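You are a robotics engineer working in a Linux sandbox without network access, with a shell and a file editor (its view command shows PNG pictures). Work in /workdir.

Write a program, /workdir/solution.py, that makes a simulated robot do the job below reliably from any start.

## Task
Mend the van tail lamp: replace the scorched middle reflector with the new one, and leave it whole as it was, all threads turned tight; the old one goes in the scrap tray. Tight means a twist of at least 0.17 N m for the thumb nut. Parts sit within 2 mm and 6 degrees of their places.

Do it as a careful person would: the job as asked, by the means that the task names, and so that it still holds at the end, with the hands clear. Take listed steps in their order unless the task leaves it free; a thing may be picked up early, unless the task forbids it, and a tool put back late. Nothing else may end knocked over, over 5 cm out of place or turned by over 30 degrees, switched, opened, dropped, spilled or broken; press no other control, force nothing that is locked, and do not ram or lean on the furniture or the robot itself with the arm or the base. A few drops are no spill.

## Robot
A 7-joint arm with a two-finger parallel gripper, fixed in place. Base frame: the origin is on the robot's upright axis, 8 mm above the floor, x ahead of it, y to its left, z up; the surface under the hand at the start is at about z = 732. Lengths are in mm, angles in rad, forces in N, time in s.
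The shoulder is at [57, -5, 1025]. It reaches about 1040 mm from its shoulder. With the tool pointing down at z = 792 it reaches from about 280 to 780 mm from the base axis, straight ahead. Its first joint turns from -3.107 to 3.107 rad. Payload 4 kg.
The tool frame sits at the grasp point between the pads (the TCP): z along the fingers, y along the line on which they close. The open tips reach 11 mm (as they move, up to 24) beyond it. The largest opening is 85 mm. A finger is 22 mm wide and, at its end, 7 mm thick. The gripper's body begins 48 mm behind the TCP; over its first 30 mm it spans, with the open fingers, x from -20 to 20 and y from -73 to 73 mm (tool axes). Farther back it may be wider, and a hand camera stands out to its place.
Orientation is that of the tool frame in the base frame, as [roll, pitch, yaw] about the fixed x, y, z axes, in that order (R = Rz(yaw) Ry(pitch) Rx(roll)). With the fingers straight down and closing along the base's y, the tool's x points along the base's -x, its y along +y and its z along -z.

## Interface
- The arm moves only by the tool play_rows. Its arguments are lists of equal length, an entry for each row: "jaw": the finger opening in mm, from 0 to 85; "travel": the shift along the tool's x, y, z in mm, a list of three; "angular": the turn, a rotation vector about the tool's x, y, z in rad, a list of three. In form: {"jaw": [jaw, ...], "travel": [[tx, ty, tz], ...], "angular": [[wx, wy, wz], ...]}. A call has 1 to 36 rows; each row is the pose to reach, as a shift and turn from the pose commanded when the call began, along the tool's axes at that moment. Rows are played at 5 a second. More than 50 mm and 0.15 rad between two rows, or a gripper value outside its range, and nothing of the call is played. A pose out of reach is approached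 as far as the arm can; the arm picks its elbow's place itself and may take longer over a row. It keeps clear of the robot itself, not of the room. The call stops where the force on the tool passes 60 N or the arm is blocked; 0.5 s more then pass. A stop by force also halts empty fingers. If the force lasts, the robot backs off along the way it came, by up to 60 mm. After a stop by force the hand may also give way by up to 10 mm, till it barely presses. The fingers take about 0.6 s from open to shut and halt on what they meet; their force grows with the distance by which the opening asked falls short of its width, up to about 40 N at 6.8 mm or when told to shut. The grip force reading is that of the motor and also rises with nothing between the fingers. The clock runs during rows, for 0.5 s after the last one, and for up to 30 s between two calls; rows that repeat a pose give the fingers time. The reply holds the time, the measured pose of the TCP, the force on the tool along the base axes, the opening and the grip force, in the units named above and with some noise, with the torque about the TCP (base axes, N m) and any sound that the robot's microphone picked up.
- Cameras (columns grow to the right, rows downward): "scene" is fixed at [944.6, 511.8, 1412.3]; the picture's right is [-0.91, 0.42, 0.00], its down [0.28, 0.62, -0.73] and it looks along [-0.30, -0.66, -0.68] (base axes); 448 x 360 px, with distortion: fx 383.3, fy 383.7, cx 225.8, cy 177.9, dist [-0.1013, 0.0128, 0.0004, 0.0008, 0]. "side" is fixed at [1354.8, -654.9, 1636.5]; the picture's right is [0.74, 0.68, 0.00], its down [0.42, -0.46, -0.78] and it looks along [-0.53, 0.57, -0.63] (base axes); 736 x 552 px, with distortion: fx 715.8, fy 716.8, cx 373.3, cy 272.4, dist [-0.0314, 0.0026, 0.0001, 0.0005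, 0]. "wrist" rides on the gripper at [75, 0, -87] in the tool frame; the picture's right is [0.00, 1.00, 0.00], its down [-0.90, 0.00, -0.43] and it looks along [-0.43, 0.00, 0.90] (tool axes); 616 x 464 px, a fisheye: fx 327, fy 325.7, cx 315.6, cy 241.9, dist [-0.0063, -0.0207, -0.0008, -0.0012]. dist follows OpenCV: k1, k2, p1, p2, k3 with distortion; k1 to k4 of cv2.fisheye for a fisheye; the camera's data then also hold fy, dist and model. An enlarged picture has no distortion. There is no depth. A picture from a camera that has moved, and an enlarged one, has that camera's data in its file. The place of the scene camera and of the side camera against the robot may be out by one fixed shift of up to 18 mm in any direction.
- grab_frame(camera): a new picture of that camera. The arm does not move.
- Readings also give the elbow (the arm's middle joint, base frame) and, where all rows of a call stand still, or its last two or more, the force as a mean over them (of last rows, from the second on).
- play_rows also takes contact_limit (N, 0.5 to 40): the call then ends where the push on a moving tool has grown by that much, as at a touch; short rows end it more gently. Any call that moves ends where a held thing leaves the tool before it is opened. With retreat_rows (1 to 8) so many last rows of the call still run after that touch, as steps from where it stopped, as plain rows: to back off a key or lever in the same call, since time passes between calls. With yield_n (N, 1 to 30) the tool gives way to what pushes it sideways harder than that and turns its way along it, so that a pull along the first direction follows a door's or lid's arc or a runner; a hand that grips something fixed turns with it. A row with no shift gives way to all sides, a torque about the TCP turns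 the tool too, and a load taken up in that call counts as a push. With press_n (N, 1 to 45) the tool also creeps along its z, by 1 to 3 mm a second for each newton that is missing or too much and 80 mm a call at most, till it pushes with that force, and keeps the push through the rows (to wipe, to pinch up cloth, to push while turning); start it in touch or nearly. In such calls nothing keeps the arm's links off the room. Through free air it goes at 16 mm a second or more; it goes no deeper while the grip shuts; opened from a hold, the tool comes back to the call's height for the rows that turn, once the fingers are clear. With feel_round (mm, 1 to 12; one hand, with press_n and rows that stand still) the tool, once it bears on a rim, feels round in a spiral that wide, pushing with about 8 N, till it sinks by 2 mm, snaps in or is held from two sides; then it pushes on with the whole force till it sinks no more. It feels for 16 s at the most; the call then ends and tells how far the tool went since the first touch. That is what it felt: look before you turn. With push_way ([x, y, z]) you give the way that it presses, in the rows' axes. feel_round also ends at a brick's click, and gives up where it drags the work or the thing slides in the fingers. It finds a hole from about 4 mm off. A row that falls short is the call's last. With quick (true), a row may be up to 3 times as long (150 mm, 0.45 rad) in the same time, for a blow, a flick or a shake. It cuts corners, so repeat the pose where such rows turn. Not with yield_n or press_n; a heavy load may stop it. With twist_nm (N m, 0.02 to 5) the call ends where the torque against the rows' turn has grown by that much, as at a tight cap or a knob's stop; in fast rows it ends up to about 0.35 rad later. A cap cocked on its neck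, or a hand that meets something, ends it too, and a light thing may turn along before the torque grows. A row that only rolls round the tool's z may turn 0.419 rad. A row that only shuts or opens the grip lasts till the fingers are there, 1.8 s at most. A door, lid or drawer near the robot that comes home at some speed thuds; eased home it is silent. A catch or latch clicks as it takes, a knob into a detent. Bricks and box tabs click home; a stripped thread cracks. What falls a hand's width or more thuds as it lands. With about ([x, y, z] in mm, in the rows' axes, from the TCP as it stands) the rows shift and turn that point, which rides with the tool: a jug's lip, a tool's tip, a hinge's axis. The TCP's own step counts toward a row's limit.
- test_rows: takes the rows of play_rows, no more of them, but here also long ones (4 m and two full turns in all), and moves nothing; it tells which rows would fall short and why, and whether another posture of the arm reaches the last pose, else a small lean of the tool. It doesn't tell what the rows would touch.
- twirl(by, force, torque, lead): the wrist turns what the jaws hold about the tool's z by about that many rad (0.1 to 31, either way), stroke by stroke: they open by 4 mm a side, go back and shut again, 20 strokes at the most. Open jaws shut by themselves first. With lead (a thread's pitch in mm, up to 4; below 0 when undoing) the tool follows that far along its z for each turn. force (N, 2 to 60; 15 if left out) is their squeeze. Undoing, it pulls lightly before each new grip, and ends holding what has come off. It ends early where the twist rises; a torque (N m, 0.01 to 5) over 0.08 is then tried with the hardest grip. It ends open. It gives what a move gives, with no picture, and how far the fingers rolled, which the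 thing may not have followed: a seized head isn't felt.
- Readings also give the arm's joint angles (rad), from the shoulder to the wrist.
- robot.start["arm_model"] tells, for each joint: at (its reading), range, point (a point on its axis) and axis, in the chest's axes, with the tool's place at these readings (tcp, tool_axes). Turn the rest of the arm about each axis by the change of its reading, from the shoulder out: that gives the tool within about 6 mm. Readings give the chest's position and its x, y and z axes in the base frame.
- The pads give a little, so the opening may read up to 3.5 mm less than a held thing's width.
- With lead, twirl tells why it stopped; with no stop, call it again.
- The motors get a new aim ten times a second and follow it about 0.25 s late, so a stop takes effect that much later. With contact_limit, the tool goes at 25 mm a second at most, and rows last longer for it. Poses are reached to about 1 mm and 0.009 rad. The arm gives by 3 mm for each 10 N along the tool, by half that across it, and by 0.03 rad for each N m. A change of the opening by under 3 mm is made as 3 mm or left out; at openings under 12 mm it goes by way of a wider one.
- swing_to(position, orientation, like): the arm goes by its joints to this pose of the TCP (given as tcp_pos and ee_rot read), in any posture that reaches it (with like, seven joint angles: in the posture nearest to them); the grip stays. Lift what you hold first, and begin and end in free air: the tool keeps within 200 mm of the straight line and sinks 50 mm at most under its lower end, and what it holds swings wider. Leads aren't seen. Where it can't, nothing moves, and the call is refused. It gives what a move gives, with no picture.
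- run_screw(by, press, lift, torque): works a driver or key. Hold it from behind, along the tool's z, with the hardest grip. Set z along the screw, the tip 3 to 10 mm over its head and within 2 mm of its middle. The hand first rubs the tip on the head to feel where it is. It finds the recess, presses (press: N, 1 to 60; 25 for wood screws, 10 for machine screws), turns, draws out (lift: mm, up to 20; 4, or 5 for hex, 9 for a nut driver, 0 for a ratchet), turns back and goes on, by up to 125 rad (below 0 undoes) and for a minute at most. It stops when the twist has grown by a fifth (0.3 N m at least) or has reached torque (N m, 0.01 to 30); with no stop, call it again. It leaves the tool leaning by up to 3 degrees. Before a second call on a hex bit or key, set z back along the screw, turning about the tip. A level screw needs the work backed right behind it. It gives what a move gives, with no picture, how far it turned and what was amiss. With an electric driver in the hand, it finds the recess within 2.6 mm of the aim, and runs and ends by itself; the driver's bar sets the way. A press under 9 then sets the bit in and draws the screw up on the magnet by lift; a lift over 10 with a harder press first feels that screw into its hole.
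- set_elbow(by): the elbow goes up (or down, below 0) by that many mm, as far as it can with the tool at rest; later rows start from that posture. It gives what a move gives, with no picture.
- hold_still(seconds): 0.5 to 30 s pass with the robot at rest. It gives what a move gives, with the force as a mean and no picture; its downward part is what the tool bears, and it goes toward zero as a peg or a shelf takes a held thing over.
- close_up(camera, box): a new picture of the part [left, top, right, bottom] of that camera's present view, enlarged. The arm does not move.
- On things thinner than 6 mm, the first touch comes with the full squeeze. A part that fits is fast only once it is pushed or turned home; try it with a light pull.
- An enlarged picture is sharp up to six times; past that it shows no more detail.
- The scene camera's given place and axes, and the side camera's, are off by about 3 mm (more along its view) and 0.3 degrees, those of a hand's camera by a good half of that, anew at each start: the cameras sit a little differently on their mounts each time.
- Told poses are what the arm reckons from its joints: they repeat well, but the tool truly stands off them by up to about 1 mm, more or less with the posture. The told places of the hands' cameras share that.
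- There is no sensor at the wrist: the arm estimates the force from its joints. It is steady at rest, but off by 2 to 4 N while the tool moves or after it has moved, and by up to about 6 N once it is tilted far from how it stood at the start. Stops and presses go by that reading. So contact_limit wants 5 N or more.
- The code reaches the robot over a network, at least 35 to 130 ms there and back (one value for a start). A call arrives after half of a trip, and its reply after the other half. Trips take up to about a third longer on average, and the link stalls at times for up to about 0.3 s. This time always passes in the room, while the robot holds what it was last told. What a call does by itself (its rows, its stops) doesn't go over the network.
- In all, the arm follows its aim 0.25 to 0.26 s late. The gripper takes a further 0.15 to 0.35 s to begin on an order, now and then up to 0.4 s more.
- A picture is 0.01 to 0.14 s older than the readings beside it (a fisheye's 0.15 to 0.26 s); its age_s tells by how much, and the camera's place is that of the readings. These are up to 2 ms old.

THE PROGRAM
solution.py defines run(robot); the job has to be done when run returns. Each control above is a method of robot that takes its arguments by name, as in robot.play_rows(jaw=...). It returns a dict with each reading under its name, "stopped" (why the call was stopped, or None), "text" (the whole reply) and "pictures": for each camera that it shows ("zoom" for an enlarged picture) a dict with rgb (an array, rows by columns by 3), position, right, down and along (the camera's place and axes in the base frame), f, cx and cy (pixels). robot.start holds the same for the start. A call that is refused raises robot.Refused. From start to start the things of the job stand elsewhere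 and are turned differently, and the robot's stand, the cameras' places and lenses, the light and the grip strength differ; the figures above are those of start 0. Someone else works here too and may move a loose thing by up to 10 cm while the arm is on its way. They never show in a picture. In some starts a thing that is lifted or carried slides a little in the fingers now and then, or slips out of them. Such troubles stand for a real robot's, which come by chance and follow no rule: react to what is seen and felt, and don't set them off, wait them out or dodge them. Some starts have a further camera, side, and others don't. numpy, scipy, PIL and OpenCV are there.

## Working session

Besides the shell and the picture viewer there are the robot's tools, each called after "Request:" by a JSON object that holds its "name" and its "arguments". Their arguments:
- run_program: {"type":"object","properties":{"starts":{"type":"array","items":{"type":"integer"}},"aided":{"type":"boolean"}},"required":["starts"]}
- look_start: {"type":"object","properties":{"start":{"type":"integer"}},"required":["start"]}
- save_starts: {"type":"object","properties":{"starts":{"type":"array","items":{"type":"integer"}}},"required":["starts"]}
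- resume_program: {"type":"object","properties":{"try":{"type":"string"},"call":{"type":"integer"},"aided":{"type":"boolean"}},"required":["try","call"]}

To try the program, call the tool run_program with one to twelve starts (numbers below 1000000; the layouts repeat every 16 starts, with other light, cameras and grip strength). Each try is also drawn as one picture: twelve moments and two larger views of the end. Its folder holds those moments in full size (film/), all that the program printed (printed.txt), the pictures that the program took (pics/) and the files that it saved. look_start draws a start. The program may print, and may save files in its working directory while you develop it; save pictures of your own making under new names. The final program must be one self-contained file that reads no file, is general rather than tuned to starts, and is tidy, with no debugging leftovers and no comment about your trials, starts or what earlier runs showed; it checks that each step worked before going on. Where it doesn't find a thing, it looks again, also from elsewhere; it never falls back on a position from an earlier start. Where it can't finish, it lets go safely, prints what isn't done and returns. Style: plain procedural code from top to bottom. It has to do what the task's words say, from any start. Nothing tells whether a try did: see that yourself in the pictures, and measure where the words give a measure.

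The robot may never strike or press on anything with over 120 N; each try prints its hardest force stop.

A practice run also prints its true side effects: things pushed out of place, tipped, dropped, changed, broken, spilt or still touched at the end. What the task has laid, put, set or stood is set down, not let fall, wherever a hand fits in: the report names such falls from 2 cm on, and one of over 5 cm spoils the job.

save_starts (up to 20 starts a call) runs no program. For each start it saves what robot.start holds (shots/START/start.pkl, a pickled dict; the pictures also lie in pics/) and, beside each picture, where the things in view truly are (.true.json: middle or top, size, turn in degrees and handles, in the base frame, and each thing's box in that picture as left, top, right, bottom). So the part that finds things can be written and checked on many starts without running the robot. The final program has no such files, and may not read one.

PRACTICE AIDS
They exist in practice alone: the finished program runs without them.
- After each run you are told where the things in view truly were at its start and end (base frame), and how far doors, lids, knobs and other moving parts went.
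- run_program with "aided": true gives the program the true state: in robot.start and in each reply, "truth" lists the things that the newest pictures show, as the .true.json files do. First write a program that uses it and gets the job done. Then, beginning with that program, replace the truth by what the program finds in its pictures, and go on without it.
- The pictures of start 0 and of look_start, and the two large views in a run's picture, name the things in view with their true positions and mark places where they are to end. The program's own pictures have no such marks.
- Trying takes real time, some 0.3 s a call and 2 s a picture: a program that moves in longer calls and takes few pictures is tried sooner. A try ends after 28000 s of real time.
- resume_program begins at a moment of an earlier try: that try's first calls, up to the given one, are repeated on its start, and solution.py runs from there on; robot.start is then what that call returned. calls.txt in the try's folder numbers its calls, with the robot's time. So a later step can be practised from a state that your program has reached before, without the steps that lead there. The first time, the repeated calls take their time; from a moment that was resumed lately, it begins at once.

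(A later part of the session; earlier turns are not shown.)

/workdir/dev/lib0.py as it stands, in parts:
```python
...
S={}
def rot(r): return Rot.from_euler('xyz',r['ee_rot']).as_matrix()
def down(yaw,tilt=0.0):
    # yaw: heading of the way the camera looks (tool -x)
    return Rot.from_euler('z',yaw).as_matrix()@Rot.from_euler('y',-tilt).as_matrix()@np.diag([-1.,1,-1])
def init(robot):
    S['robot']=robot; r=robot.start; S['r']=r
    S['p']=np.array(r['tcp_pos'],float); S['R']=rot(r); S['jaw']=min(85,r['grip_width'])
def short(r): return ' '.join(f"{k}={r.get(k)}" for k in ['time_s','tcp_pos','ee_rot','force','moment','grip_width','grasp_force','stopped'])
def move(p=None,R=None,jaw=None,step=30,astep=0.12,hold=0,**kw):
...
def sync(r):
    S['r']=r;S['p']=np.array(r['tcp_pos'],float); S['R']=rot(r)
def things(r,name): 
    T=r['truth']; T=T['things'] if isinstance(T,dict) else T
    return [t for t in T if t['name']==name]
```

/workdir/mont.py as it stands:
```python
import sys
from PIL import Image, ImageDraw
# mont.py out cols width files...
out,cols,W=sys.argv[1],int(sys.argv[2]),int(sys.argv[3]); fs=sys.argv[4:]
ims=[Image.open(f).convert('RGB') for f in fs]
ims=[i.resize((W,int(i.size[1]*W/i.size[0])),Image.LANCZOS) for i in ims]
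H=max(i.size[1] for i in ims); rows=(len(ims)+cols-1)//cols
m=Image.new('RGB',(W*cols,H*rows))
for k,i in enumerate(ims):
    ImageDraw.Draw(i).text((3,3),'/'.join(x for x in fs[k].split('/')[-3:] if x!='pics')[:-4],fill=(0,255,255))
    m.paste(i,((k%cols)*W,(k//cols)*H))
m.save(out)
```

View /workdir/pics/m.png

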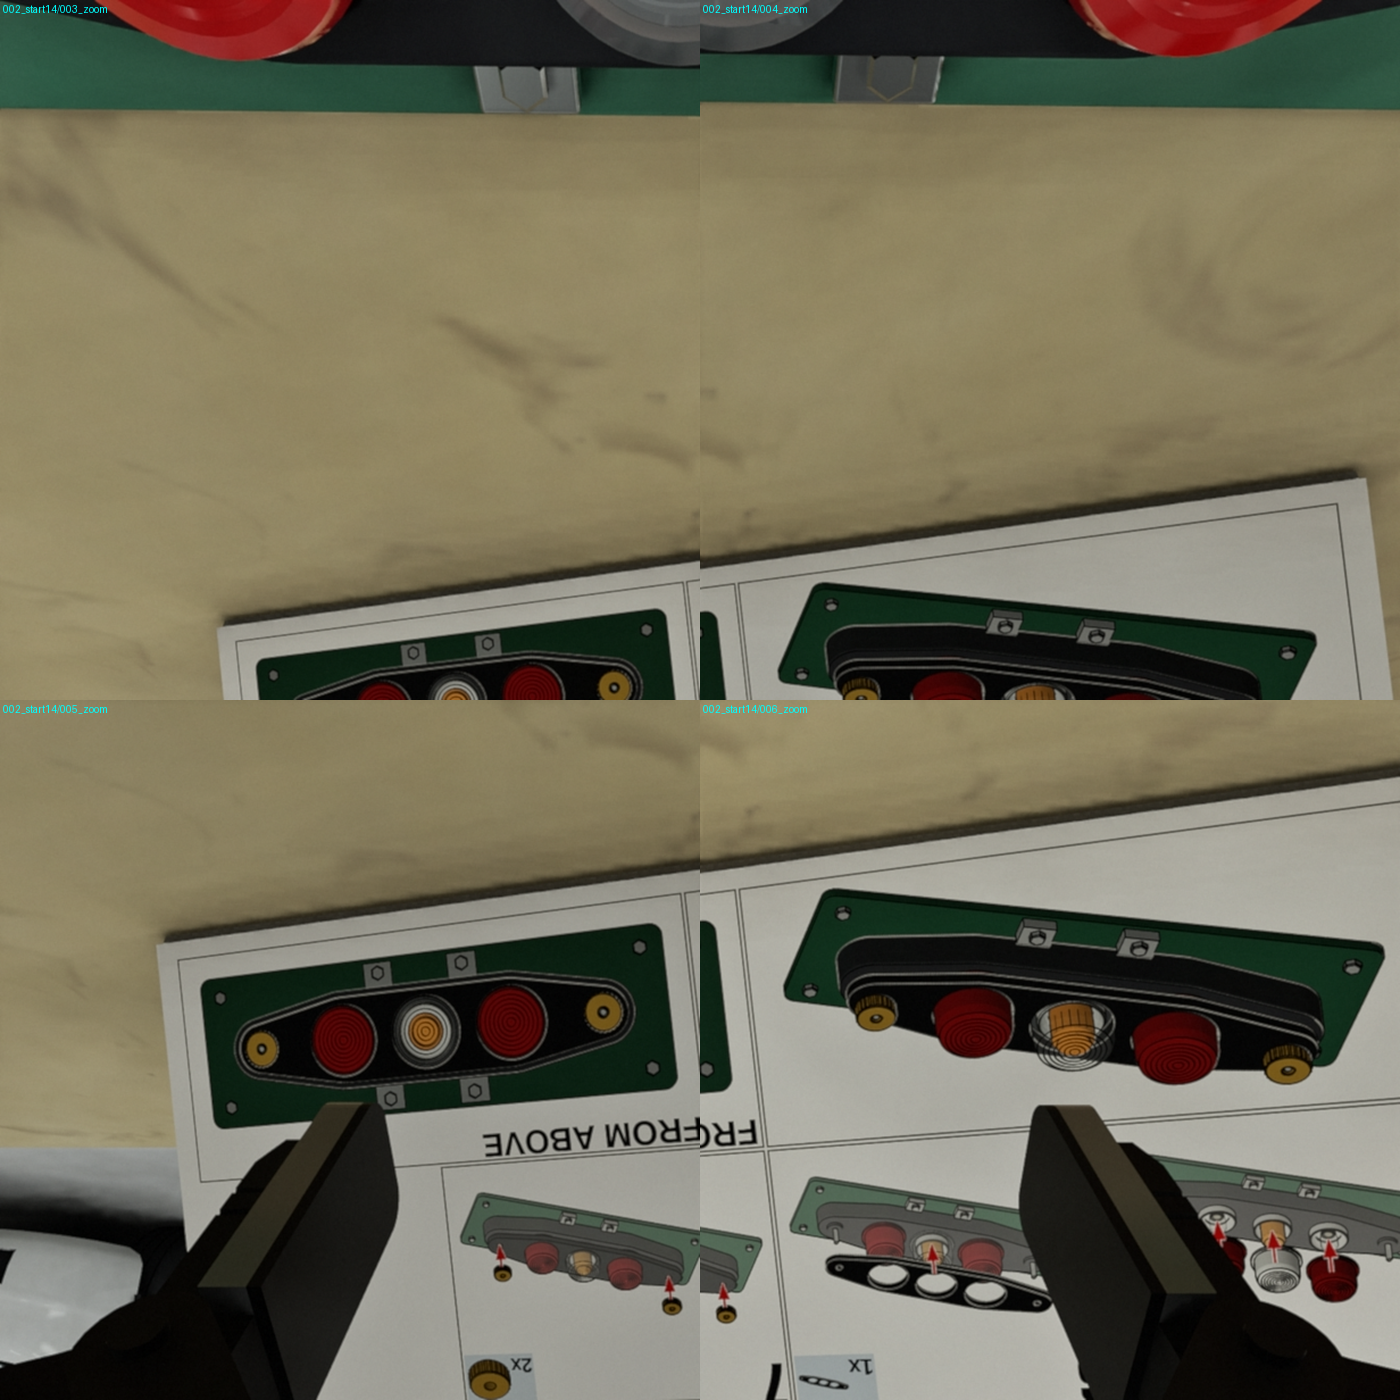

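```bash
cd /workdir; P=runs/002_start14/pics; python3 mont.py pics/m.png 3 616 $P/008_wrist.png $P/009_zoom.png $P/011_zoom.png $P/014_wrist.png $P/015_zoom.png $P/016_zoom.png; cat $P/008_wrist.json $P/009_zoom.json $P/011_zoom.json
```

```text
{"position": [596.5, -136.2, 967.5], "right": [-0.0015, 1.0, -0.0058], "down": [0.902, 0.0038, 0.4317], "along": [0.4317, -0.0045, -0.902], "f": 327.0, "cx": 315.6, "cy": 241.9, "fy": 325.7, "dist": [-0.0063, -0.0207, -0.0008, -0.0012], "model": "fisheye", "age_s": 0.185}{"position": [596.6, -136.1, 967.4], "right": [-0.0017, 1.0, -0.0057], "down": [0.9022, 0.004, 0.4313], "along": [0.4313, -0.0043, -0.9022], "f": 537.1, "cx": 608.1, "cy": 419.9, "age_s": 0.176}{"position": [596.6, -136.2, 967.4], "right": [-0.0017, 1.0, -0.0056], "down": [0.9022, 0.004, 0.4313], "along": [0.4313, -0.0042, -0.9022], "f": 916.1, "cx": 293.3, "cy": 486.1, "age_s": 0.186}
```

View /workdir/pics/m.png

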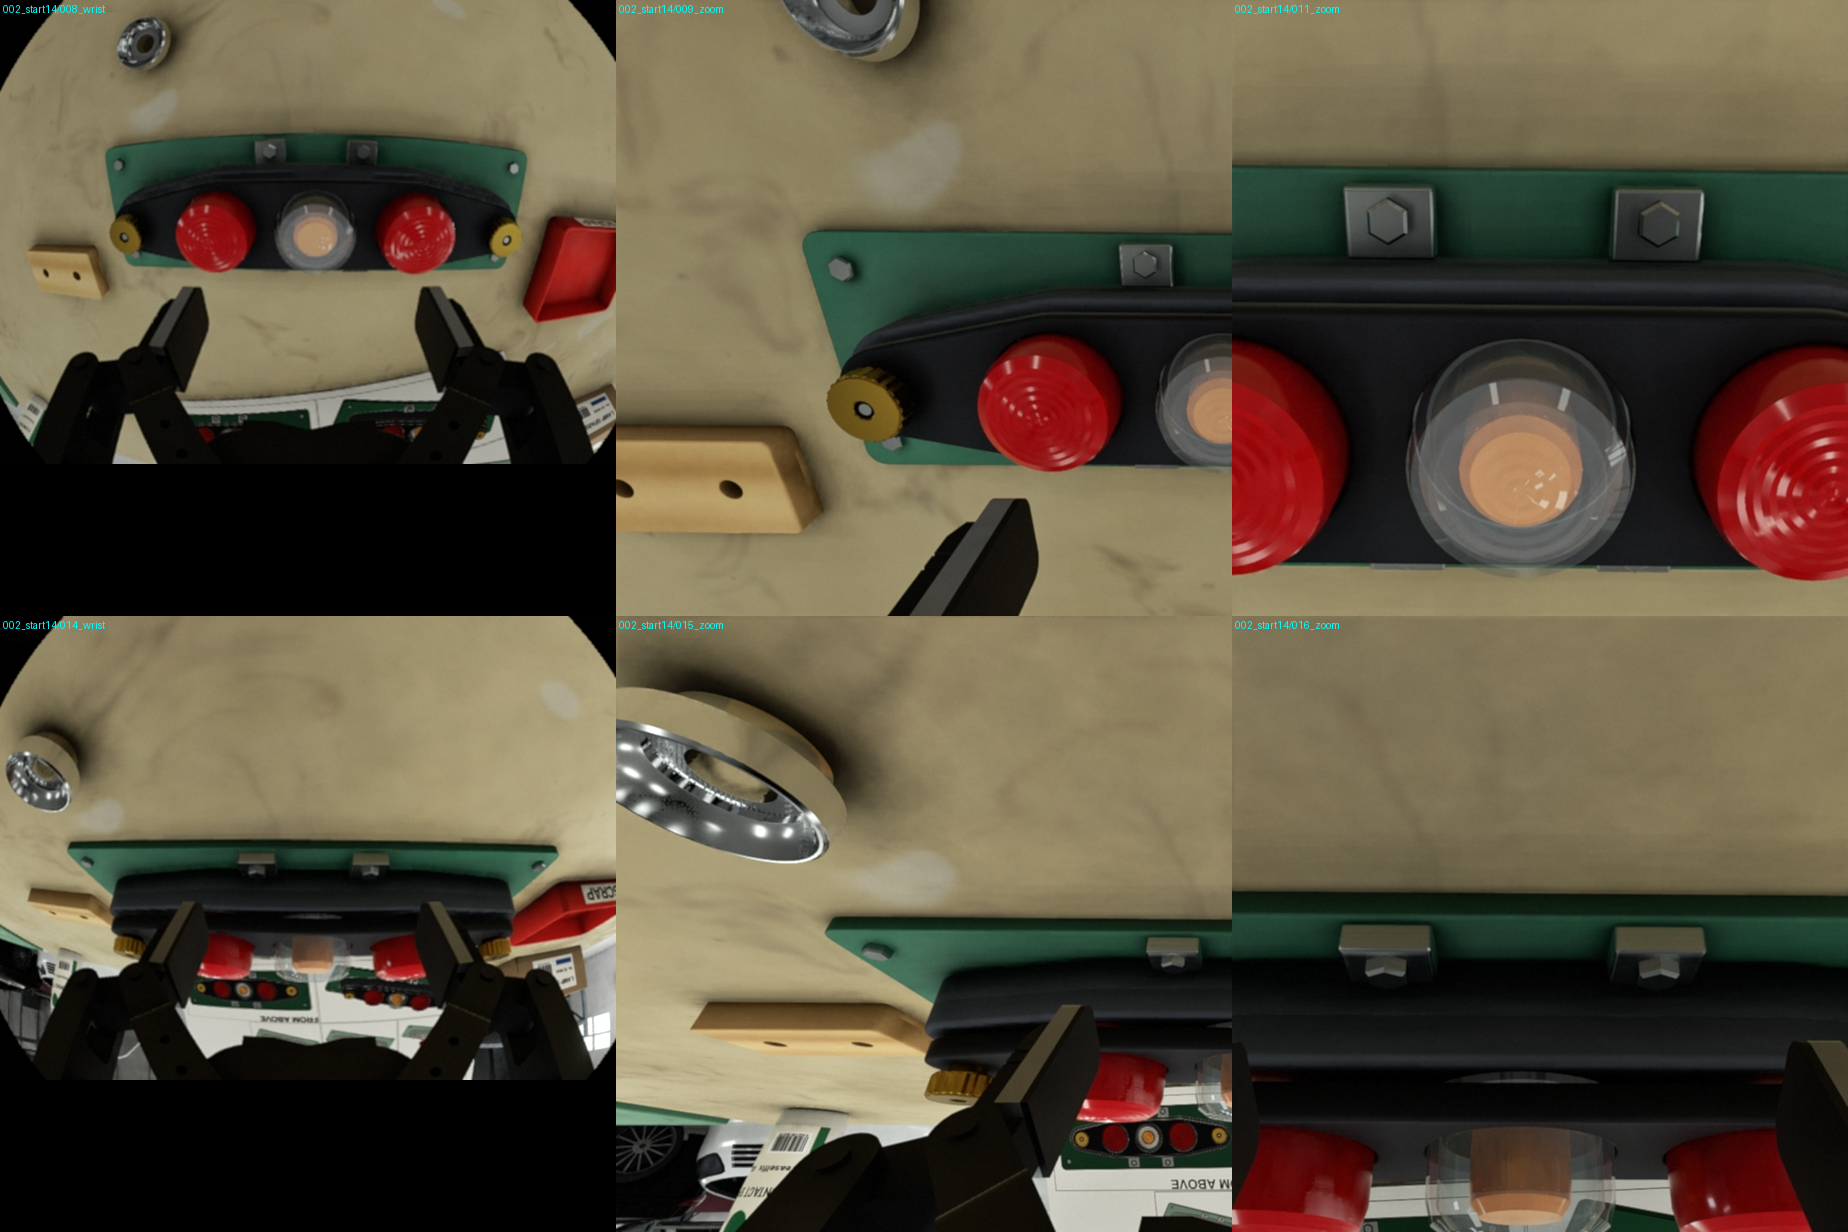

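```bash
cd /workdir; cat >> dev/lib0.py <<'E'
def project(cam,P):
    P=np.asarray(P,float); d=P-np.asarray(cam['position'])
    x=d@np.asarray(cam['right']);y=d@np.asarray(cam['down']);z=d@np.asarray(cam['along'])
    m=cam.get('model')
    if m=='fisheye':
        r=np.hypot(x,y)+1e-12; th=np.arctan2(r,z); k=cam['dist']
        td=th*(1+k[0]*th**2+k[1]*th**4+k[2]*th**6+k[3]*th**8); u=x/r*td; v=y/r*td
    else:
        u=x/z;v=y/z
        if m=='radial':
            k=cam['dist'];r2=u*u+v*v;g=1+k[0]*r2+k[1]*r2**2+k[4]*r2**3
            u,v=u*g+2*k[2]*u*v+k[3]*(r2+2*u*u),v*g+k[2]*(r2+2*v*v)+2*k[3]*u*v
    return np.stack([cam['cx']+cam['f']*u,cam['cy']+cam.get('fy',cam['f'])*v],-1)
def wristcam():
    st=S['robot'].start; c=dict(st['pictures']['wrist']) if 'wrist' in st.get('pictures',{}) else None
    if 'mount' not in S:
        c=S['robot'].grab_frame(camera='wrist')['pictures']['wrist']; R=rot(S['r']);p=np.array(S['r']['tcp_pos'])
        S['mount']=dict(c,position=R.T@(c['position']-p),right=R.T@c['right'],down=R.T@c['down'],along=R.T@c['along'])
    m=S['mount'];R=rot(S['r']);p=np.array(S['r']['tcp_pos'])
    return dict(m,position=p+R@m['position'],right=R@m['right'],down=R@m['down'],along=R@m['along'])
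def zoom(P,rad):
    c=wristcam(); u,v=project(c,P); h=max(52,c['f']*rad/np.linalg.norm(np.array(P)-c['position']))
    box=[int(max(0,u-h)),int(max(0,v-h)),int(min(615,u+h)),int(min(463,v+h))]
    return S['robot'].close_up(camera='wrist',box=box)['pictures']['zoom']
E
cat > dev/e1.py <<'E'
def run(robot):
    init(robot)
    r=move([780,-150,1080],down(0.2,0.6))
    a=np.radians(-78); u=np.array([np.cos(a),np.sin(a),0])
    for s in (-150,-50,50,150): zoom(np.array([955,-119,935])+s*u,62)
    for s in (-150,-50): zoom(np.array([925,-125,865])+s*u,62)
E
cat dev/lib0.py dev/e1.py > solution.py
```

```text
(no output)
```

Request:
{"name": "run_program", "arguments": {"starts": [14], "aided": true}}

```text
start 14: the program ran to its end; ended at 3 s after 8 calls; force stops 0; side effects: none; picture: runs/003_start14/film.png
truly, at the start (base frame, mm): reflector middle [544.0, -253.0, 759.0], turned -9.0 degrees; amber bulb hood middle [671.0, -136.0, 795.0], turned -91.0 degrees; lamp lens middle [672.0, -76.0, 797.0], turned -91.0 degrees; lamp lens middle [671.0, -136.0, 797.0], turned -91.0 degrees; lamp lens middle [670.0, -196.0, 797.0], turned -91.0 degrees; lamp bezel middle [671.0, -136.0, 788.0], turned -91.0 degrees; thumb nut middle [672.0, -14.0, 800.0], turned -91.0 degrees; thumb nut middle [670.0, -258.0, 800.0], turned -91.0 degrees; scorched middle reflector middle [671.0, -136.0, 781.0], turned -91.0 degrees; lamp scrap top [724.0, 133.0, 752.0], turned -91.0 degrees
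truly, at the end (base frame, mm): reflector middle [544.0, -253.0, 759.0], turned -9.0 degrees; amber bulb hood middle [671.0, -136.0, 795.0], turned -91.0 degrees; lamp lens middle [672.0, -76.0, 797.0], turned -91.0 degrees; lamp lens middle [671.0, -136.0, 797.0], turned -91.0 degrees; lamp lens middle [670.0, -196.0, 797.0], turned -91.0 degrees; lamp bezel middle [671.0, -136.0, 788.0], turned -91.0 degrees; thumb nut middle [672.0, -14.0, 800.0], turned -91.0 degrees; thumb nut middle [670.0, -258.0, 800.0], turned -91.0 degrees; scorched middle reflector middle [671.0, -136.0, 781.0], turned -91.0 degrees; lamp scrap top [724.0, 133.0, 752.0], turned -91.0 degrees; leaflet middle [970.0, -116.0, 881.0], turned -78.0 degrees; bulb holder middle [728.0, -387.0, 756.0], turned -91.0 degrees; scrap tray middle [724.0, 133.0, 763.0], turned -91.0 degrees
move [ 780. -150. 1080.] time_s=2.6 tcp_pos=[780.1, -151.1, 1080.1] ee_rot=[-3.14, 0.597, -2.939] force=[-1.3, 0.5, 1.3] moment=[-0.03, 0.0, -0.26] grip_width=85.1 grasp_force=0.1 stopped=None
```

```bash
cd /workdir; P=$(ls -d runs/* | tail -1)/pics; python3 mont.py pics/m.png 3 600 $P/*zoom.png; python3 -c "
from PIL import Image
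Image.open('pics/m.png').rotate(180).save('pics/m.png')"
```

```text
(no output)
```

View /workdir/pics/m.png

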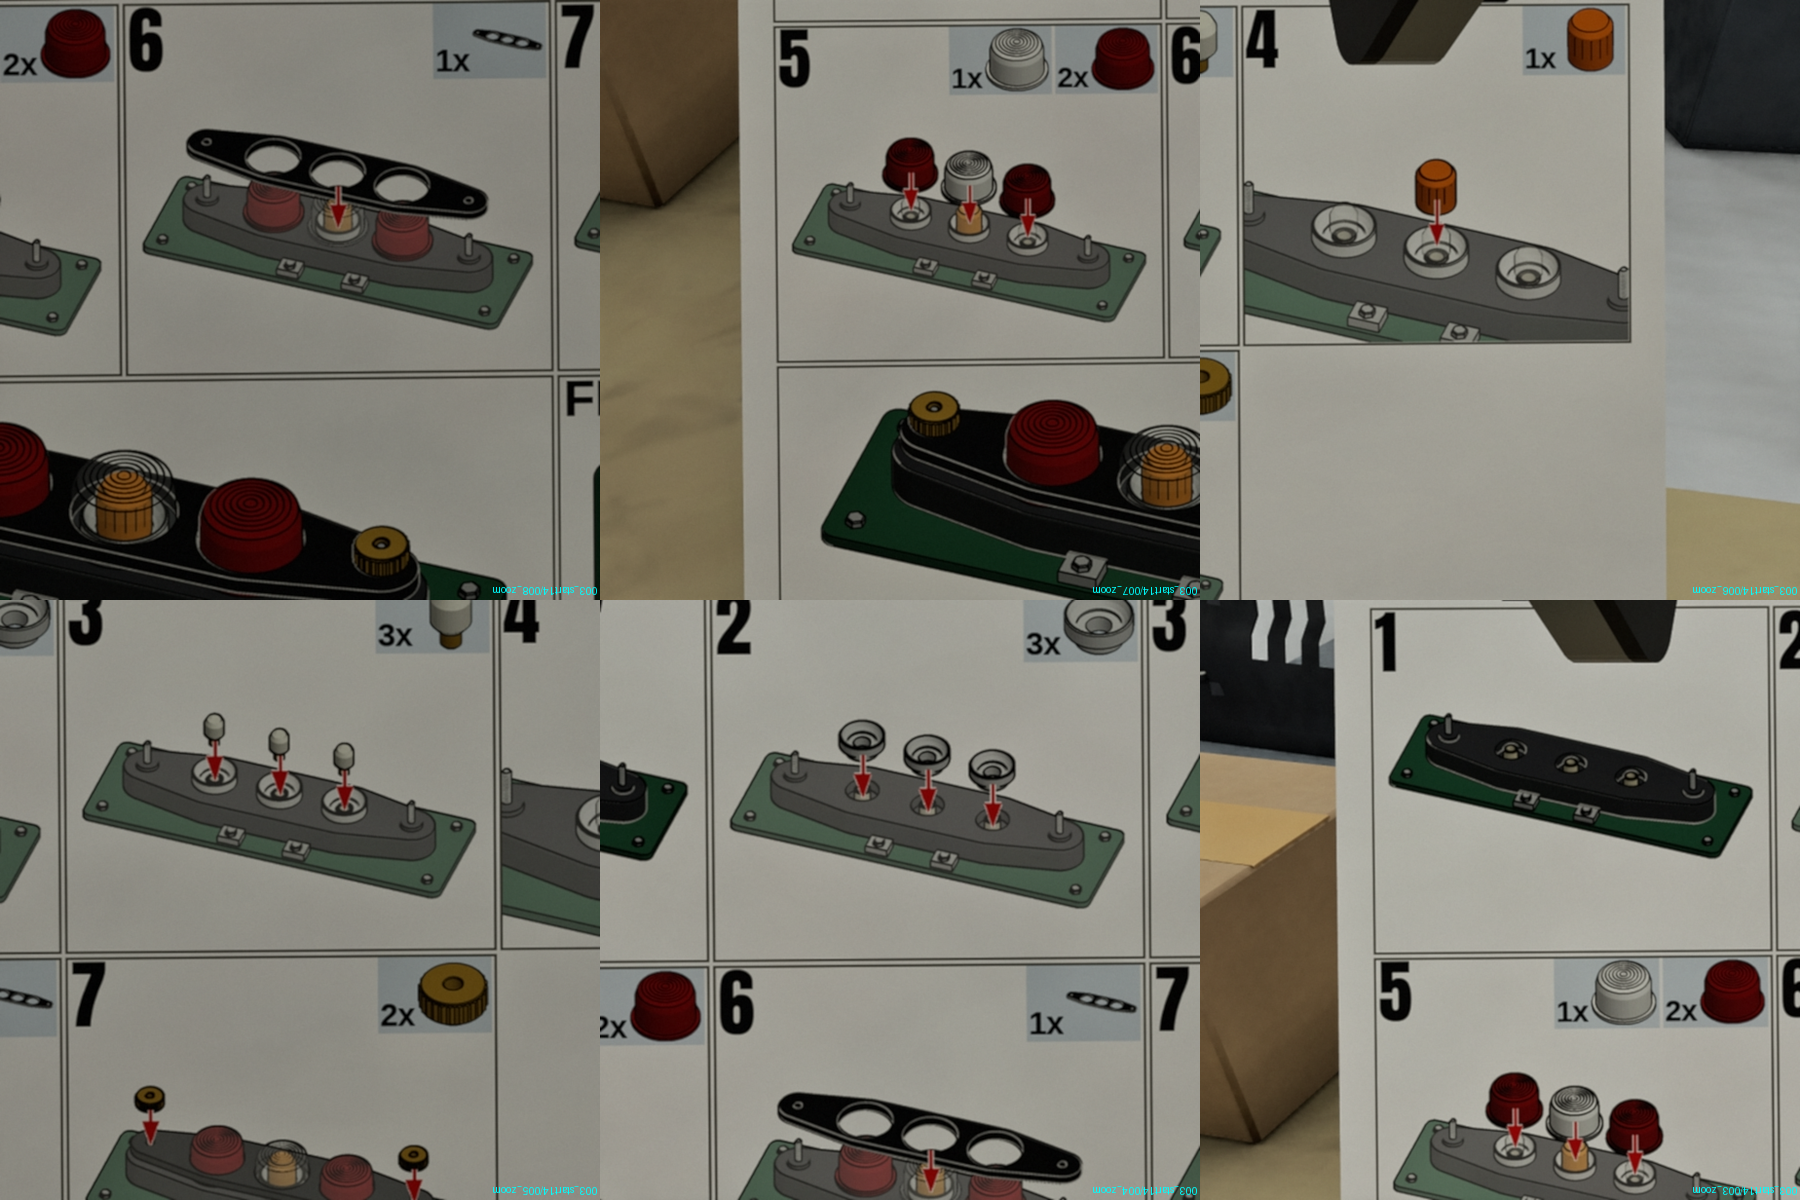

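```bash
cd /workdir; cat > dev/e1.py <<'E'
def tip(w): return 24-13*(57.15-np.sqrt(57.15**2-(w/2-4.9)**2))/14.11
def run(robot):
    init(robot)
    T=748.5
    nuts=[np.array(t['centre']) for t in things(robot.start,'thumb nut')]
    move([560,-50,900],down(0))
    for w in (85,60,40,24,0):
        move([560,-50,T+tip(w)+12],jaw=w,hold=5)
        r=move([560,-50,T+tip(w)-6],step=1,contact_limit=6)
        print(w,r['text'].replace('\n','; '))
        r=robot.hold_still(seconds=0.5); print(short(r))
        move([560,-50,T+45])
    n=nuts[0]
    move([560,-50,T+120],jaw=40)
    move([n[0],n[1],T+120],jaw=40)
    zoom(n,30)
    move([n[0],n[1],T+70],step=10,hold=2)
    zoom(n,30)
    for k in range(4):
        r=robot.twirl(by=-15,force=30,lead=-1.0,torque=1.0); sync(r)
        print(r['text'].replace('\n','; '))
        z=zoom(n,30)
        print(things(robot.grab_frame(camera='wrist'),'thumb nut'))
        if r['grip_width']<27: break
    move(S['p']+[0,0,40],jaw=0 if r['grip_width']<27 else 40,step=5)
    zoom(n,30)
E
cat dev/lib0.py dev/e1.py > solution.py
```

```text
(no output)
```

Request:
{"name": "run_program", "arguments": {"starts": [14], "aided": true}}

```text
start 14: the program ran to its end; ended at 249 s after 38 calls; force stops 0; side effects: van nut0 is still touched; picture: runs/004_start14/film.png
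truly, at the start (base frame, mm): reflector middle [544.0, -253.0, 759.0], turned -9.0 degrees; amber bulb hood middle [671.0, -136.0, 795.0], turned -91.0 degrees; lamp lens middle [672.0, -76.0, 797.0], turned -91.0 degrees; lamp lens middle [671.0, -136.0, 797.0], turned -91.0 degrees; lamp lens middle [670.0, -196.0, 797.0], turned -91.0 degrees; lamp bezel middle [671.0, -136.0, 788.0], turned -91.0 degrees; thumb nut middle [672.0, -14.0, 800.0], turned -91.0 degrees; thumb nut middle [670.0, -258.0, 800.0], turned -91.0 degrees; scorched middle reflector middle [671.0, -136.0, 781.0], turned -91.0 degrees; lamp scrap top [724.0, 133.0, 752.0], turned -91.0 degrees
truly, at the end (base frame, mm): reflector middle [544.0, -253.0, 759.0], turned -9.0 degrees; amber bulb hood middle [671.0, -136.0, 795.0], turned -91.0 degrees; lamp lens middle [672.0, -76.0, 797.0], turned -91.0 degrees; lamp lens middle [671.0, -136.0, 797.0], turned -91.0 degrees; lamp lens middle [670.0, -196.0, 797.0], turned -91.0 degrees; lamp bezel middle [671.0, -136.0, 788.0], turned -91.0 degrees; thumb nut middle [673.0, -13.0, 851.0], turned 86.0 degrees; thumb nut middle [670.0, -258.0, 800.0], turned -91.0 degrees; scorched middle reflector middle [671.0, -136.0, 781.0], turned -91.0 degrees; lamp scrap top [724.0, 133.0, 752.0], turned -91.0 degrees; scrap tray middle [724.0, 133.0, 763.0], turned -91.0 degrees; leaflet middle [970.0, -116.0, 881.0], turned -78.0 degrees; bulb holder middle [728.0, -387.0, 756.0], turned -91.0 degrees
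17.9] ee_rot=[3.141, 0.002, -3.14] force=[-0.3, -0.9, 2.8] moment=[0.18, 0.07, 0.08] grip_width=40.0 grasp_force=0.0 stopped=None
time_s: 108.5; tcp_pos: [672.4, -13.4, 820.4]; ee_rot: [-3.131, 0.0, 2.269]; force: [0.2, 0.4, -0.1]; mean force: [0.1, 0.45, 0.06]; moment: [-0.02, 0.06, -0.09]; grip_width: 35.5; grasp_force: 0.0; joint angles: [-0.262, 1.002, -0.555, 1.112, 0.511, 1.166, 1.986]; elbow: [399.0, -97.0, 1254.0]; chest position: [-0.0, -0.1, 1025.0]; chest axes: [[1.0, 0.0, 0.0], [0.0, 1.0, 0.0], [0.0, 0.0, 1.0]]; fingers rolled: -14.835; strokes: 5
[{'name': 'thumb nut', 'centre': [672.0, -14.0, 802.0], 'size': [24.0, 24.0, 14.0], 'yaw': 39.0, 'tilt': 0, 'foot_top_z': [795.0, 809.0]}, {'name': 'thumb nut', 'centre': [670.0, -258.0, 800.0], 'size': [24.0, 24.0, 14.0], 'yaw': -91.0, 'tilt': 0, 'foot_top_z': [793.0, 807.0]}]
time_s: 179.7; tcp_pos: [673.0, -13.8, 823.6]; ee_rot: [-3.135, 0.0, 3.136]; force: [0.9, 0.3, 1.8]; mean force: [0.66, 0.25, 1.76]; moment: [-0.06, 0.16, 0.02]; grip_width: 35.5; grasp_force: 0.1; joint angles: [-0.311, 1.026, -0.679, 1.119, 0.625, 1.192, 2.791]; elbow: [399.1, -115.9, 1246.1]; chest position: [-0.0, -0.1, 1025.0]; chest axes: [[1.0, 0.0, 0.0], [0.0, 1.0, 0.0], [0.0, 0.0, 1.0]]; fingers rolled: -13.439; strokes: 5
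[{'name': 'thumb nut', 'centre': [672.0, -14.0, 804.0], 'size': [24.0, 24.0, 14.0], 'yaw': 87.0, 'tilt': 0, 'foot_top_z': [797.0, 811.0]}, {'name': 'thumb nut', 'centre': [670.0, -258.0, 800.0], 'size': [24.0, 24.0, 14.0], 'yaw': -91.0, 'tilt': 0, 'foot_top_z': [793.0, 807.0]}]
time_s: 247.0; tcp_pos: [672.7, -13.7, 830.0]; ee_rot: [-3.142, 0.005, 3.129]; force: [-0.6, -0.3, 0.5]; moment: [0.02, -0.06, -0.26]; grip_width: 24.0; grasp_force: 45.7; joint angles: [-0.314, 1.012, -0.677, 1.121, 0.609, 1.192, 2.793]; elbow: [395.0, -116.2, 1250.9]; chest position: [-0.0, -0.1, 1025.0]; chest axes: [[1.0, 0.0, 0.0], [0.0, 1.0, 0.0], [0.0, 0.0, 1.0]]; fingers rolled: -12.566; strokes: 5; stopped: it has come off its thread and is still held
[{'name': 'thumb nut', 'centre': [672.0, -14.0, 810.0], 'size': [24.0, 24.0, 14.0], 'yaw': 86.0, 'tilt': 1, 'foot_top_z': [803.0, 817.0]}, {'name': 'thumb nut', 'centre': [670.0, -258.0, 800.0], 'size': [24.0, 24.0, 14.0], 'yaw': -91.0, 'tilt': 0, 'foot_top_z': [793.0, 807.0]}]
move [672.7 -13.7 870. ] time_s=249.3 tcp_pos=[673.1, -13.6, 870.8] ee_rot=[-3.141, 0.007, 3.129] force=[-0.6, 1.3, -0.7] moment=[-0.2, -0.06, -0.22] grip_width=24.0 grasp_force=46.4 stopped=None
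```

```bash
cd /workdir; D=$(ls -d runs/* | tail -1); sed -e 's/joint angles.*chest axes: \[\[.*\]\]//' $D/printed.txt | cut -c1-600;  python3 mont.py pics/m.png 4 450 $D/pics/*zoom.png
```

```text
move [560. -50. 900.] time_s=2.0 tcp_pos=[560.0, -49.8, 900.0] ee_rot=[-3.14, -0.002, -3.138] force=[0.0, 0.2, 1.4] moment=[-0.02, 0.03, 0.08] grip_width=85.1 grasp_force=0.0 stopped=None
move [560.  -50.  771.5] time_s=4.6 tcp_pos=[559.7, -50.7, 771.6] ee_rot=[3.142, 0.0, -3.14] force=[0.3, 0.3, 1.2] moment=[-0.01, 0.12, 0.12] grip_width=85.1 grasp_force=0.0 stopped=None
move [560.  -50.  753.5] time_s=8.3 tcp_pos=[559.8, -50.3, 759.0] ee_rot=[3.142, 0.0, -3.14] force=[0.3, -0.6, 3.0] moment=[0.15, 0.13, 0.01] grip_width=85.1 grasp_force=0.2 stopped=stopped in row 16: the force on the tool changed by as much as was asked; the commanded pose now lies on the row's line, as far along as the tool got
85 time_s: 8.3; tcp_pos: [559.8, -50.3, 759.0]; ee_rot: [3.142, 0.0, -3.14]; force: [0.3, -0.6, 3.0]; moment: [0.15, 0.13, 0.01]; grip_width: 85.1; grasp_force: 0.2; ; stopped in row 16: the force on the tool changed by as much as was asked; the commanded pose now lies on the row's line, as far along as the tool got
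time_s=9.4 tcp_pos=[559.8, -50.3, 759.0] ee_rot=[3.142, 0.0, -3.14] force=[0.3, -0.7, 2.5] moment=[0.16, 0.12, 0.01] grip_width=85.1 grasp_force=0.1 stopped=None
move [560.  -50.  793.5] time_s=10.4 tcp_pos=[559.7, -50.1, 793.5] ee_rot=[3.142, 0.0, -3.14] force=[-0.5, 0.7, -0.2] moment=[-0.13, -0.15, -0.27] grip_width=85.1 grasp_force=0.0 stopped=None
move [560.  -50.  779.1] time_s=12.2 tcp_pos=[560.2, -50.3, 779.0] ee_rot=[3.142, 0.0, -3.14] force=[0.4, -1.2, 2.0] moment=[0.23, 0.09, 0.02] grip_width=60.5 grasp_force=0.1 stopped=None
move [560.  -50.  761.1] time_s=15.5 tcp_pos=[559.8, -49.5, 766.8] ee_rot=[3.142, 0.0, -3.138] force=[0.2, 0.8, 3.3] moment=[-0.18, 0.1, 0.11] grip_width=60.5 grasp_force=0.1 stopped=stopped in row 14: the force on the tool changed by as much as was asked; the commanded pose now lies on the row's line, as far along as the tool got
60 time_s: 15.5; tcp_pos: [559.8, -49.5, 766.8]; ee_rot: [3.142, 0.0, -3.138]; force: [0.2, 0.8, 3.3]; moment: [-0.18, 0.1, 0.11]; grip_width: 60.5; grasp_force: 0.1; ; stopped in row 14: the force on the tool changed by as much as was asked; the commanded pose now lies on the row's line, as far along as the tool got
time_s=16.6 tcp_pos=[560.0, -49.6, 766.8] ee_rot=[3.142, 0.0, -3.14] force=[0.5, 0.7, 2.6] moment=[-0.17, 0.13, 0.11] grip_width=60.5 grasp_force=0.0 stopped=None
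move [560.  -50.  793.5] time_s=17.4 tcp_pos=[559.8, -50.6, 793.8] ee_rot=[3.142, 0.002, -3.14] force=[-0.5, -0.2, 1.2] moment=[0.07, -0.02, -0.15] grip_width=60.5 grasp_force=0.0 stopped=None
move [560.  -50.  782.6] time_s=19.1 tcp_pos=[559.5, -50.8, 783.2] ee_rot=[3.142, 0.002, -3.14] force=[-0.4, -0.3, 2.6] moment=[0.08, 0.1, -0.04] grip_width=40.3 grasp_force=0.1 stopped=None
move [560.  -50.  764.6] time_s=23.1 tcp_pos=[560.4, -50.4, 770.6] ee_rot=[3.142, 0.0, -3.14] force=[0.4, -1.3, 3.3] moment=[0.23, 0.05, 0.03] grip_width=40.3 grasp_force=0.2 stopped=stopped in row 17: the force on the tool changed by as much as was asked; the commanded pose now lies on the row's line, as far along as the tool got
40 time_s: 23.1; tcp_pos: [560.4, -50.4, 770.6]; ee_rot: [3.142, 0.0, -3.14]; force: [0.4, -1.3, 3.3]; moment: [0.23, 0.05, 0.03]; grip_width: 40.3; grasp_force: 0.2; ; stopped in row 17: the force on the tool changed by as much as was asked; the commanded pose now lies on the row's line, as far along as the tool got
time_s=24.2 tcp_pos=[560.6, -50.3, 770.6] ee_rot=[3.142, 0.002, -3.14] force=[0.8, -1.3, 2.6] moment=[0.24, 0.06, 0.03] grip_width=40.3 grasp_force=0.0 stopped=None
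move [560.  -50.  793.5] time_s=25.0 tcp_pos=[559.4, -50.1, 793.6] ee_rot=[3.142, 0.002, -3.14] force=[-0.5, -0.4, 1.3] moment=[0.09, -0.04, -0.17] grip_width=40.3 grasp_force=0.1 stopped=None
move [560.  -50.  784.1] time_s=26.7 tcp_pos=[559.9, -49.9, 784.1] ee_rot=[3.142, 0.002, -3.14] force=[-0.4, 0.5, 2.8] moment=[-0.14, 0.02, 0.13] grip_width=24.3 grasp_force=0.1 stopped=None
move [560.  -50.  766.1] time_s=30.6 tcp_pos=[559.8, -49.9, 772.0] ee_rot=[3.142, 0.0, -3.14] force=[-0.7, -0.9, 2.0] moment=[0.19, -0.07, 0.08] grip_width=24.3 grasp_force=0.0 stopped=stopped in row 16: the force on the tool changed by as much as was asked; the commanded pose now lies on the row's line, as far along as the tool got
24 time_s: 30.6; tcp_pos: [559.8, -49.9, 772.0]; ee_rot: [3.142, 0.0, -3.14]; force: [-0.7, -0.9, 2.0]; moment: [0.19, -0.07, 0.08]; grip_width: 24.3; grasp_force: 0.0; ; stopped in row 16: the force on the tool changed by as much as was asked; the commanded pose now lies on the row's line, as far along as the tool got
time_s=31.7 tcp_pos=[560.0, -49.9, 772.0] ee_rot=[3.142, 0.002, -3.14] force=[-0.2, -0.9, 1.2] moment=[0.18, -0.08, 0.09] grip_width=24.3 grasp_force=0.1 stopped=None
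move [560.  -50.  793.5] time_s=32.5 tcp_pos=[559.6, -50.2, 793.1] ee_rot=[3.142, 0.002, -3.14] force=[-0.6, -0.1, -0.1] moment=[0.13, -0.05, -0.2] grip_width=24.3 grasp_force=0.1 stopped=None
move [560.  -50.  784.3] time_s=34.3 tcp_pos=[560.4, -50.1, 783.9] ee_rot=[3.142, 0.002, -3.14] force=[-0.6, -1.0, 1.1] moment=[0.19, -0.03, 0.08] grip_width=0.0 grasp_force=33.4 stopped=None
move [560.  -50.  766.3] time_s=38.1 tcp_pos=[560.1, -50.5, 771.9] ee_rot=[3.142, 0.002, -3.14] force=[-1.0, 0.8, 2.9] moment=[0.0, 0.0, 0.06] grip_width=0.0 grasp_force=34.0 stopped=stopped in row 16: the force on the tool changed by as much as was asked; the commanded pose now lies on the row's line, as far along as the tool got
0 time_s: 38.1; tcp_pos: [560.1, -50.5, 771.9]; ee_rot: [3.142, 0.002, -3.14]; force: [-1.0, 0.8, 2.9]; moment: [0.0, 0.0, 0.06]; grip_width: 0.0; grasp_force: 34.0; ; stopped in row 16: the force on the tool changed by as much as was asked; the commanded pose now lies on the row's line, as far along as the tool got
time_s=39.2 tcp_pos=[560.4, -50.5, 771.9] ee_rot=[3.142, 0.002, -3.14] force=[-0.4, 0.9, 1.8] moment=[-0.01, -0.02, 0.06] grip_width=0.0 grasp_force=34.0 stopped=None
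move [560.  -50.  793.5] time_s=40.0 tcp_pos=[559.8, -49.6, 793.8] ee_rot=[3.142, 0.002, -3.14] force=[-0.1, -0.3, 1.0] moment=[0.12, 0.07, -0.18] grip_width=0.0 grasp_force=34.1 stopped=None
move [560.  -50.  868.5] time_s=41.2 tcp_pos=[560.0, -49.9, 869.0] ee_rot=[-3.142, 0.004, -3.14] force=[0.1, 0.1, 0.3] moment=[0.0, 0.09, -0.22] grip_width=40.0 grasp_force=0.0 stopped=None
move [672.  -14.  868.5] time_s=42.6 tcp_pos=[672.9, -14.0, 868.6] ee_rot=[-3.14, -0.002, -3.14] force=[-0.5, -0.4, 1.9] moment=[0.01, 0.0, -0.02] grip_width=40.0 grasp_force=0.0 stopped=None
move [672.  -14.  818.5] time_s=44.9 tcp_pos=[672.0, -13.9, 817.9] ee_rot=[3.141, 0.002, -3.14] force=[-0.3, -0.9, 2.8] moment=[0.18, 0.07, 0.08] grip_width=40.0 grasp_force=0.0 stopped=None
time_s: 108.5; tcp_pos: [672.4, -13.4, 820.4]; ee_rot: [-3.131, 0.0, 2.269]; force: [0.2, 0.4, -0.1]; mean force: [0.1, 0.45, 0.06]; moment: [-0.02, 0.06, -0.09]; grip_width: 35.5; grasp_force: 0.0; ; fingers rolled: -14.835; strokes: 5
[{'name': 'thumb nut', 'centre': [672.0, -14.0, 802.0], 'size': [24.0, 24.0, 14.0], 'yaw': 39.0, 'tilt': 0, 'foot_top_z': [795.0, 809.0]}, {'name': 'thumb nut', 'centre': [670.0, -258.0, 800.0], 'size': [24.0, 24.0, 14.0], 'yaw': -91.0, 'tilt': 0, 'foot_top_z': [793.0, 807.0]}]
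time_s: 179.7; tcp_pos: [673.0, -13.8, 823.6]; ee_rot: [-3.135, 0.0, 3.136]; force: [0.9, 0.3, 1.8]; mean force: [0.66, 0.25, 1.76]; moment: [-0.06, 0.16, 0.02]; grip_width: 35.5; grasp_force: 0.1; ; fingers rolled: -13.439; strokes: 5
[{'name': 'thumb nut', 'centre': [672.0, -14.0, 804.0], 'size': [24.0, 24.0, 14.0], 'yaw': 87.0, 'tilt': 0, 'foot_top_z': [797.0, 811.0]}, {'name': 'thumb nut', 'centre': [670.0, -258.0, 800.0], 'size': [24.0, 24.0, 14.0], 'yaw': -91.0, 'tilt': 0, 'foot_top_z': [793.0, 807.0]}]
time_s: 247.0; tcp_pos: [672.7, -13.7, 830.0]; ee_rot: [-3.142, 0.005, 3.129]; force: [-0.6, -0.3, 0.5]; moment: [0.02, -0.06, -0.26]; grip_width: 24.0; grasp_force: 45.7; ; fingers rolled: -12.566; strokes: 5; stopped: it has come off its thread and is still held
[{'name': 'thumb nut', 'centre': [672.0, -14.0, 810.0], 'size': [24.0, 24.0, 14.0], 'yaw': 86.0, 'tilt': 1, 'foot_top_z': [803.0, 817.0]}, {'name': 'thumb nut', 'centre': [670.0, -258.0, 800.0], 'size': [24.0, 24.0, 14.0], 'yaw': -91.0, 'tilt': 0, 'foot_top_z': [793.0, 807.0]}]
move [672.7 -13.7 870. ] time_s=249.3 tcp_pos=[673.1, -13.6, 870.8] ee_rot=[-3.141, 0.007, 3.129] force=[-0.6, 1.3, -0.7] moment=[-0.2, -0.06, -0.22] grip_width=24.0 grasp_force=46.4 stopped=None
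```

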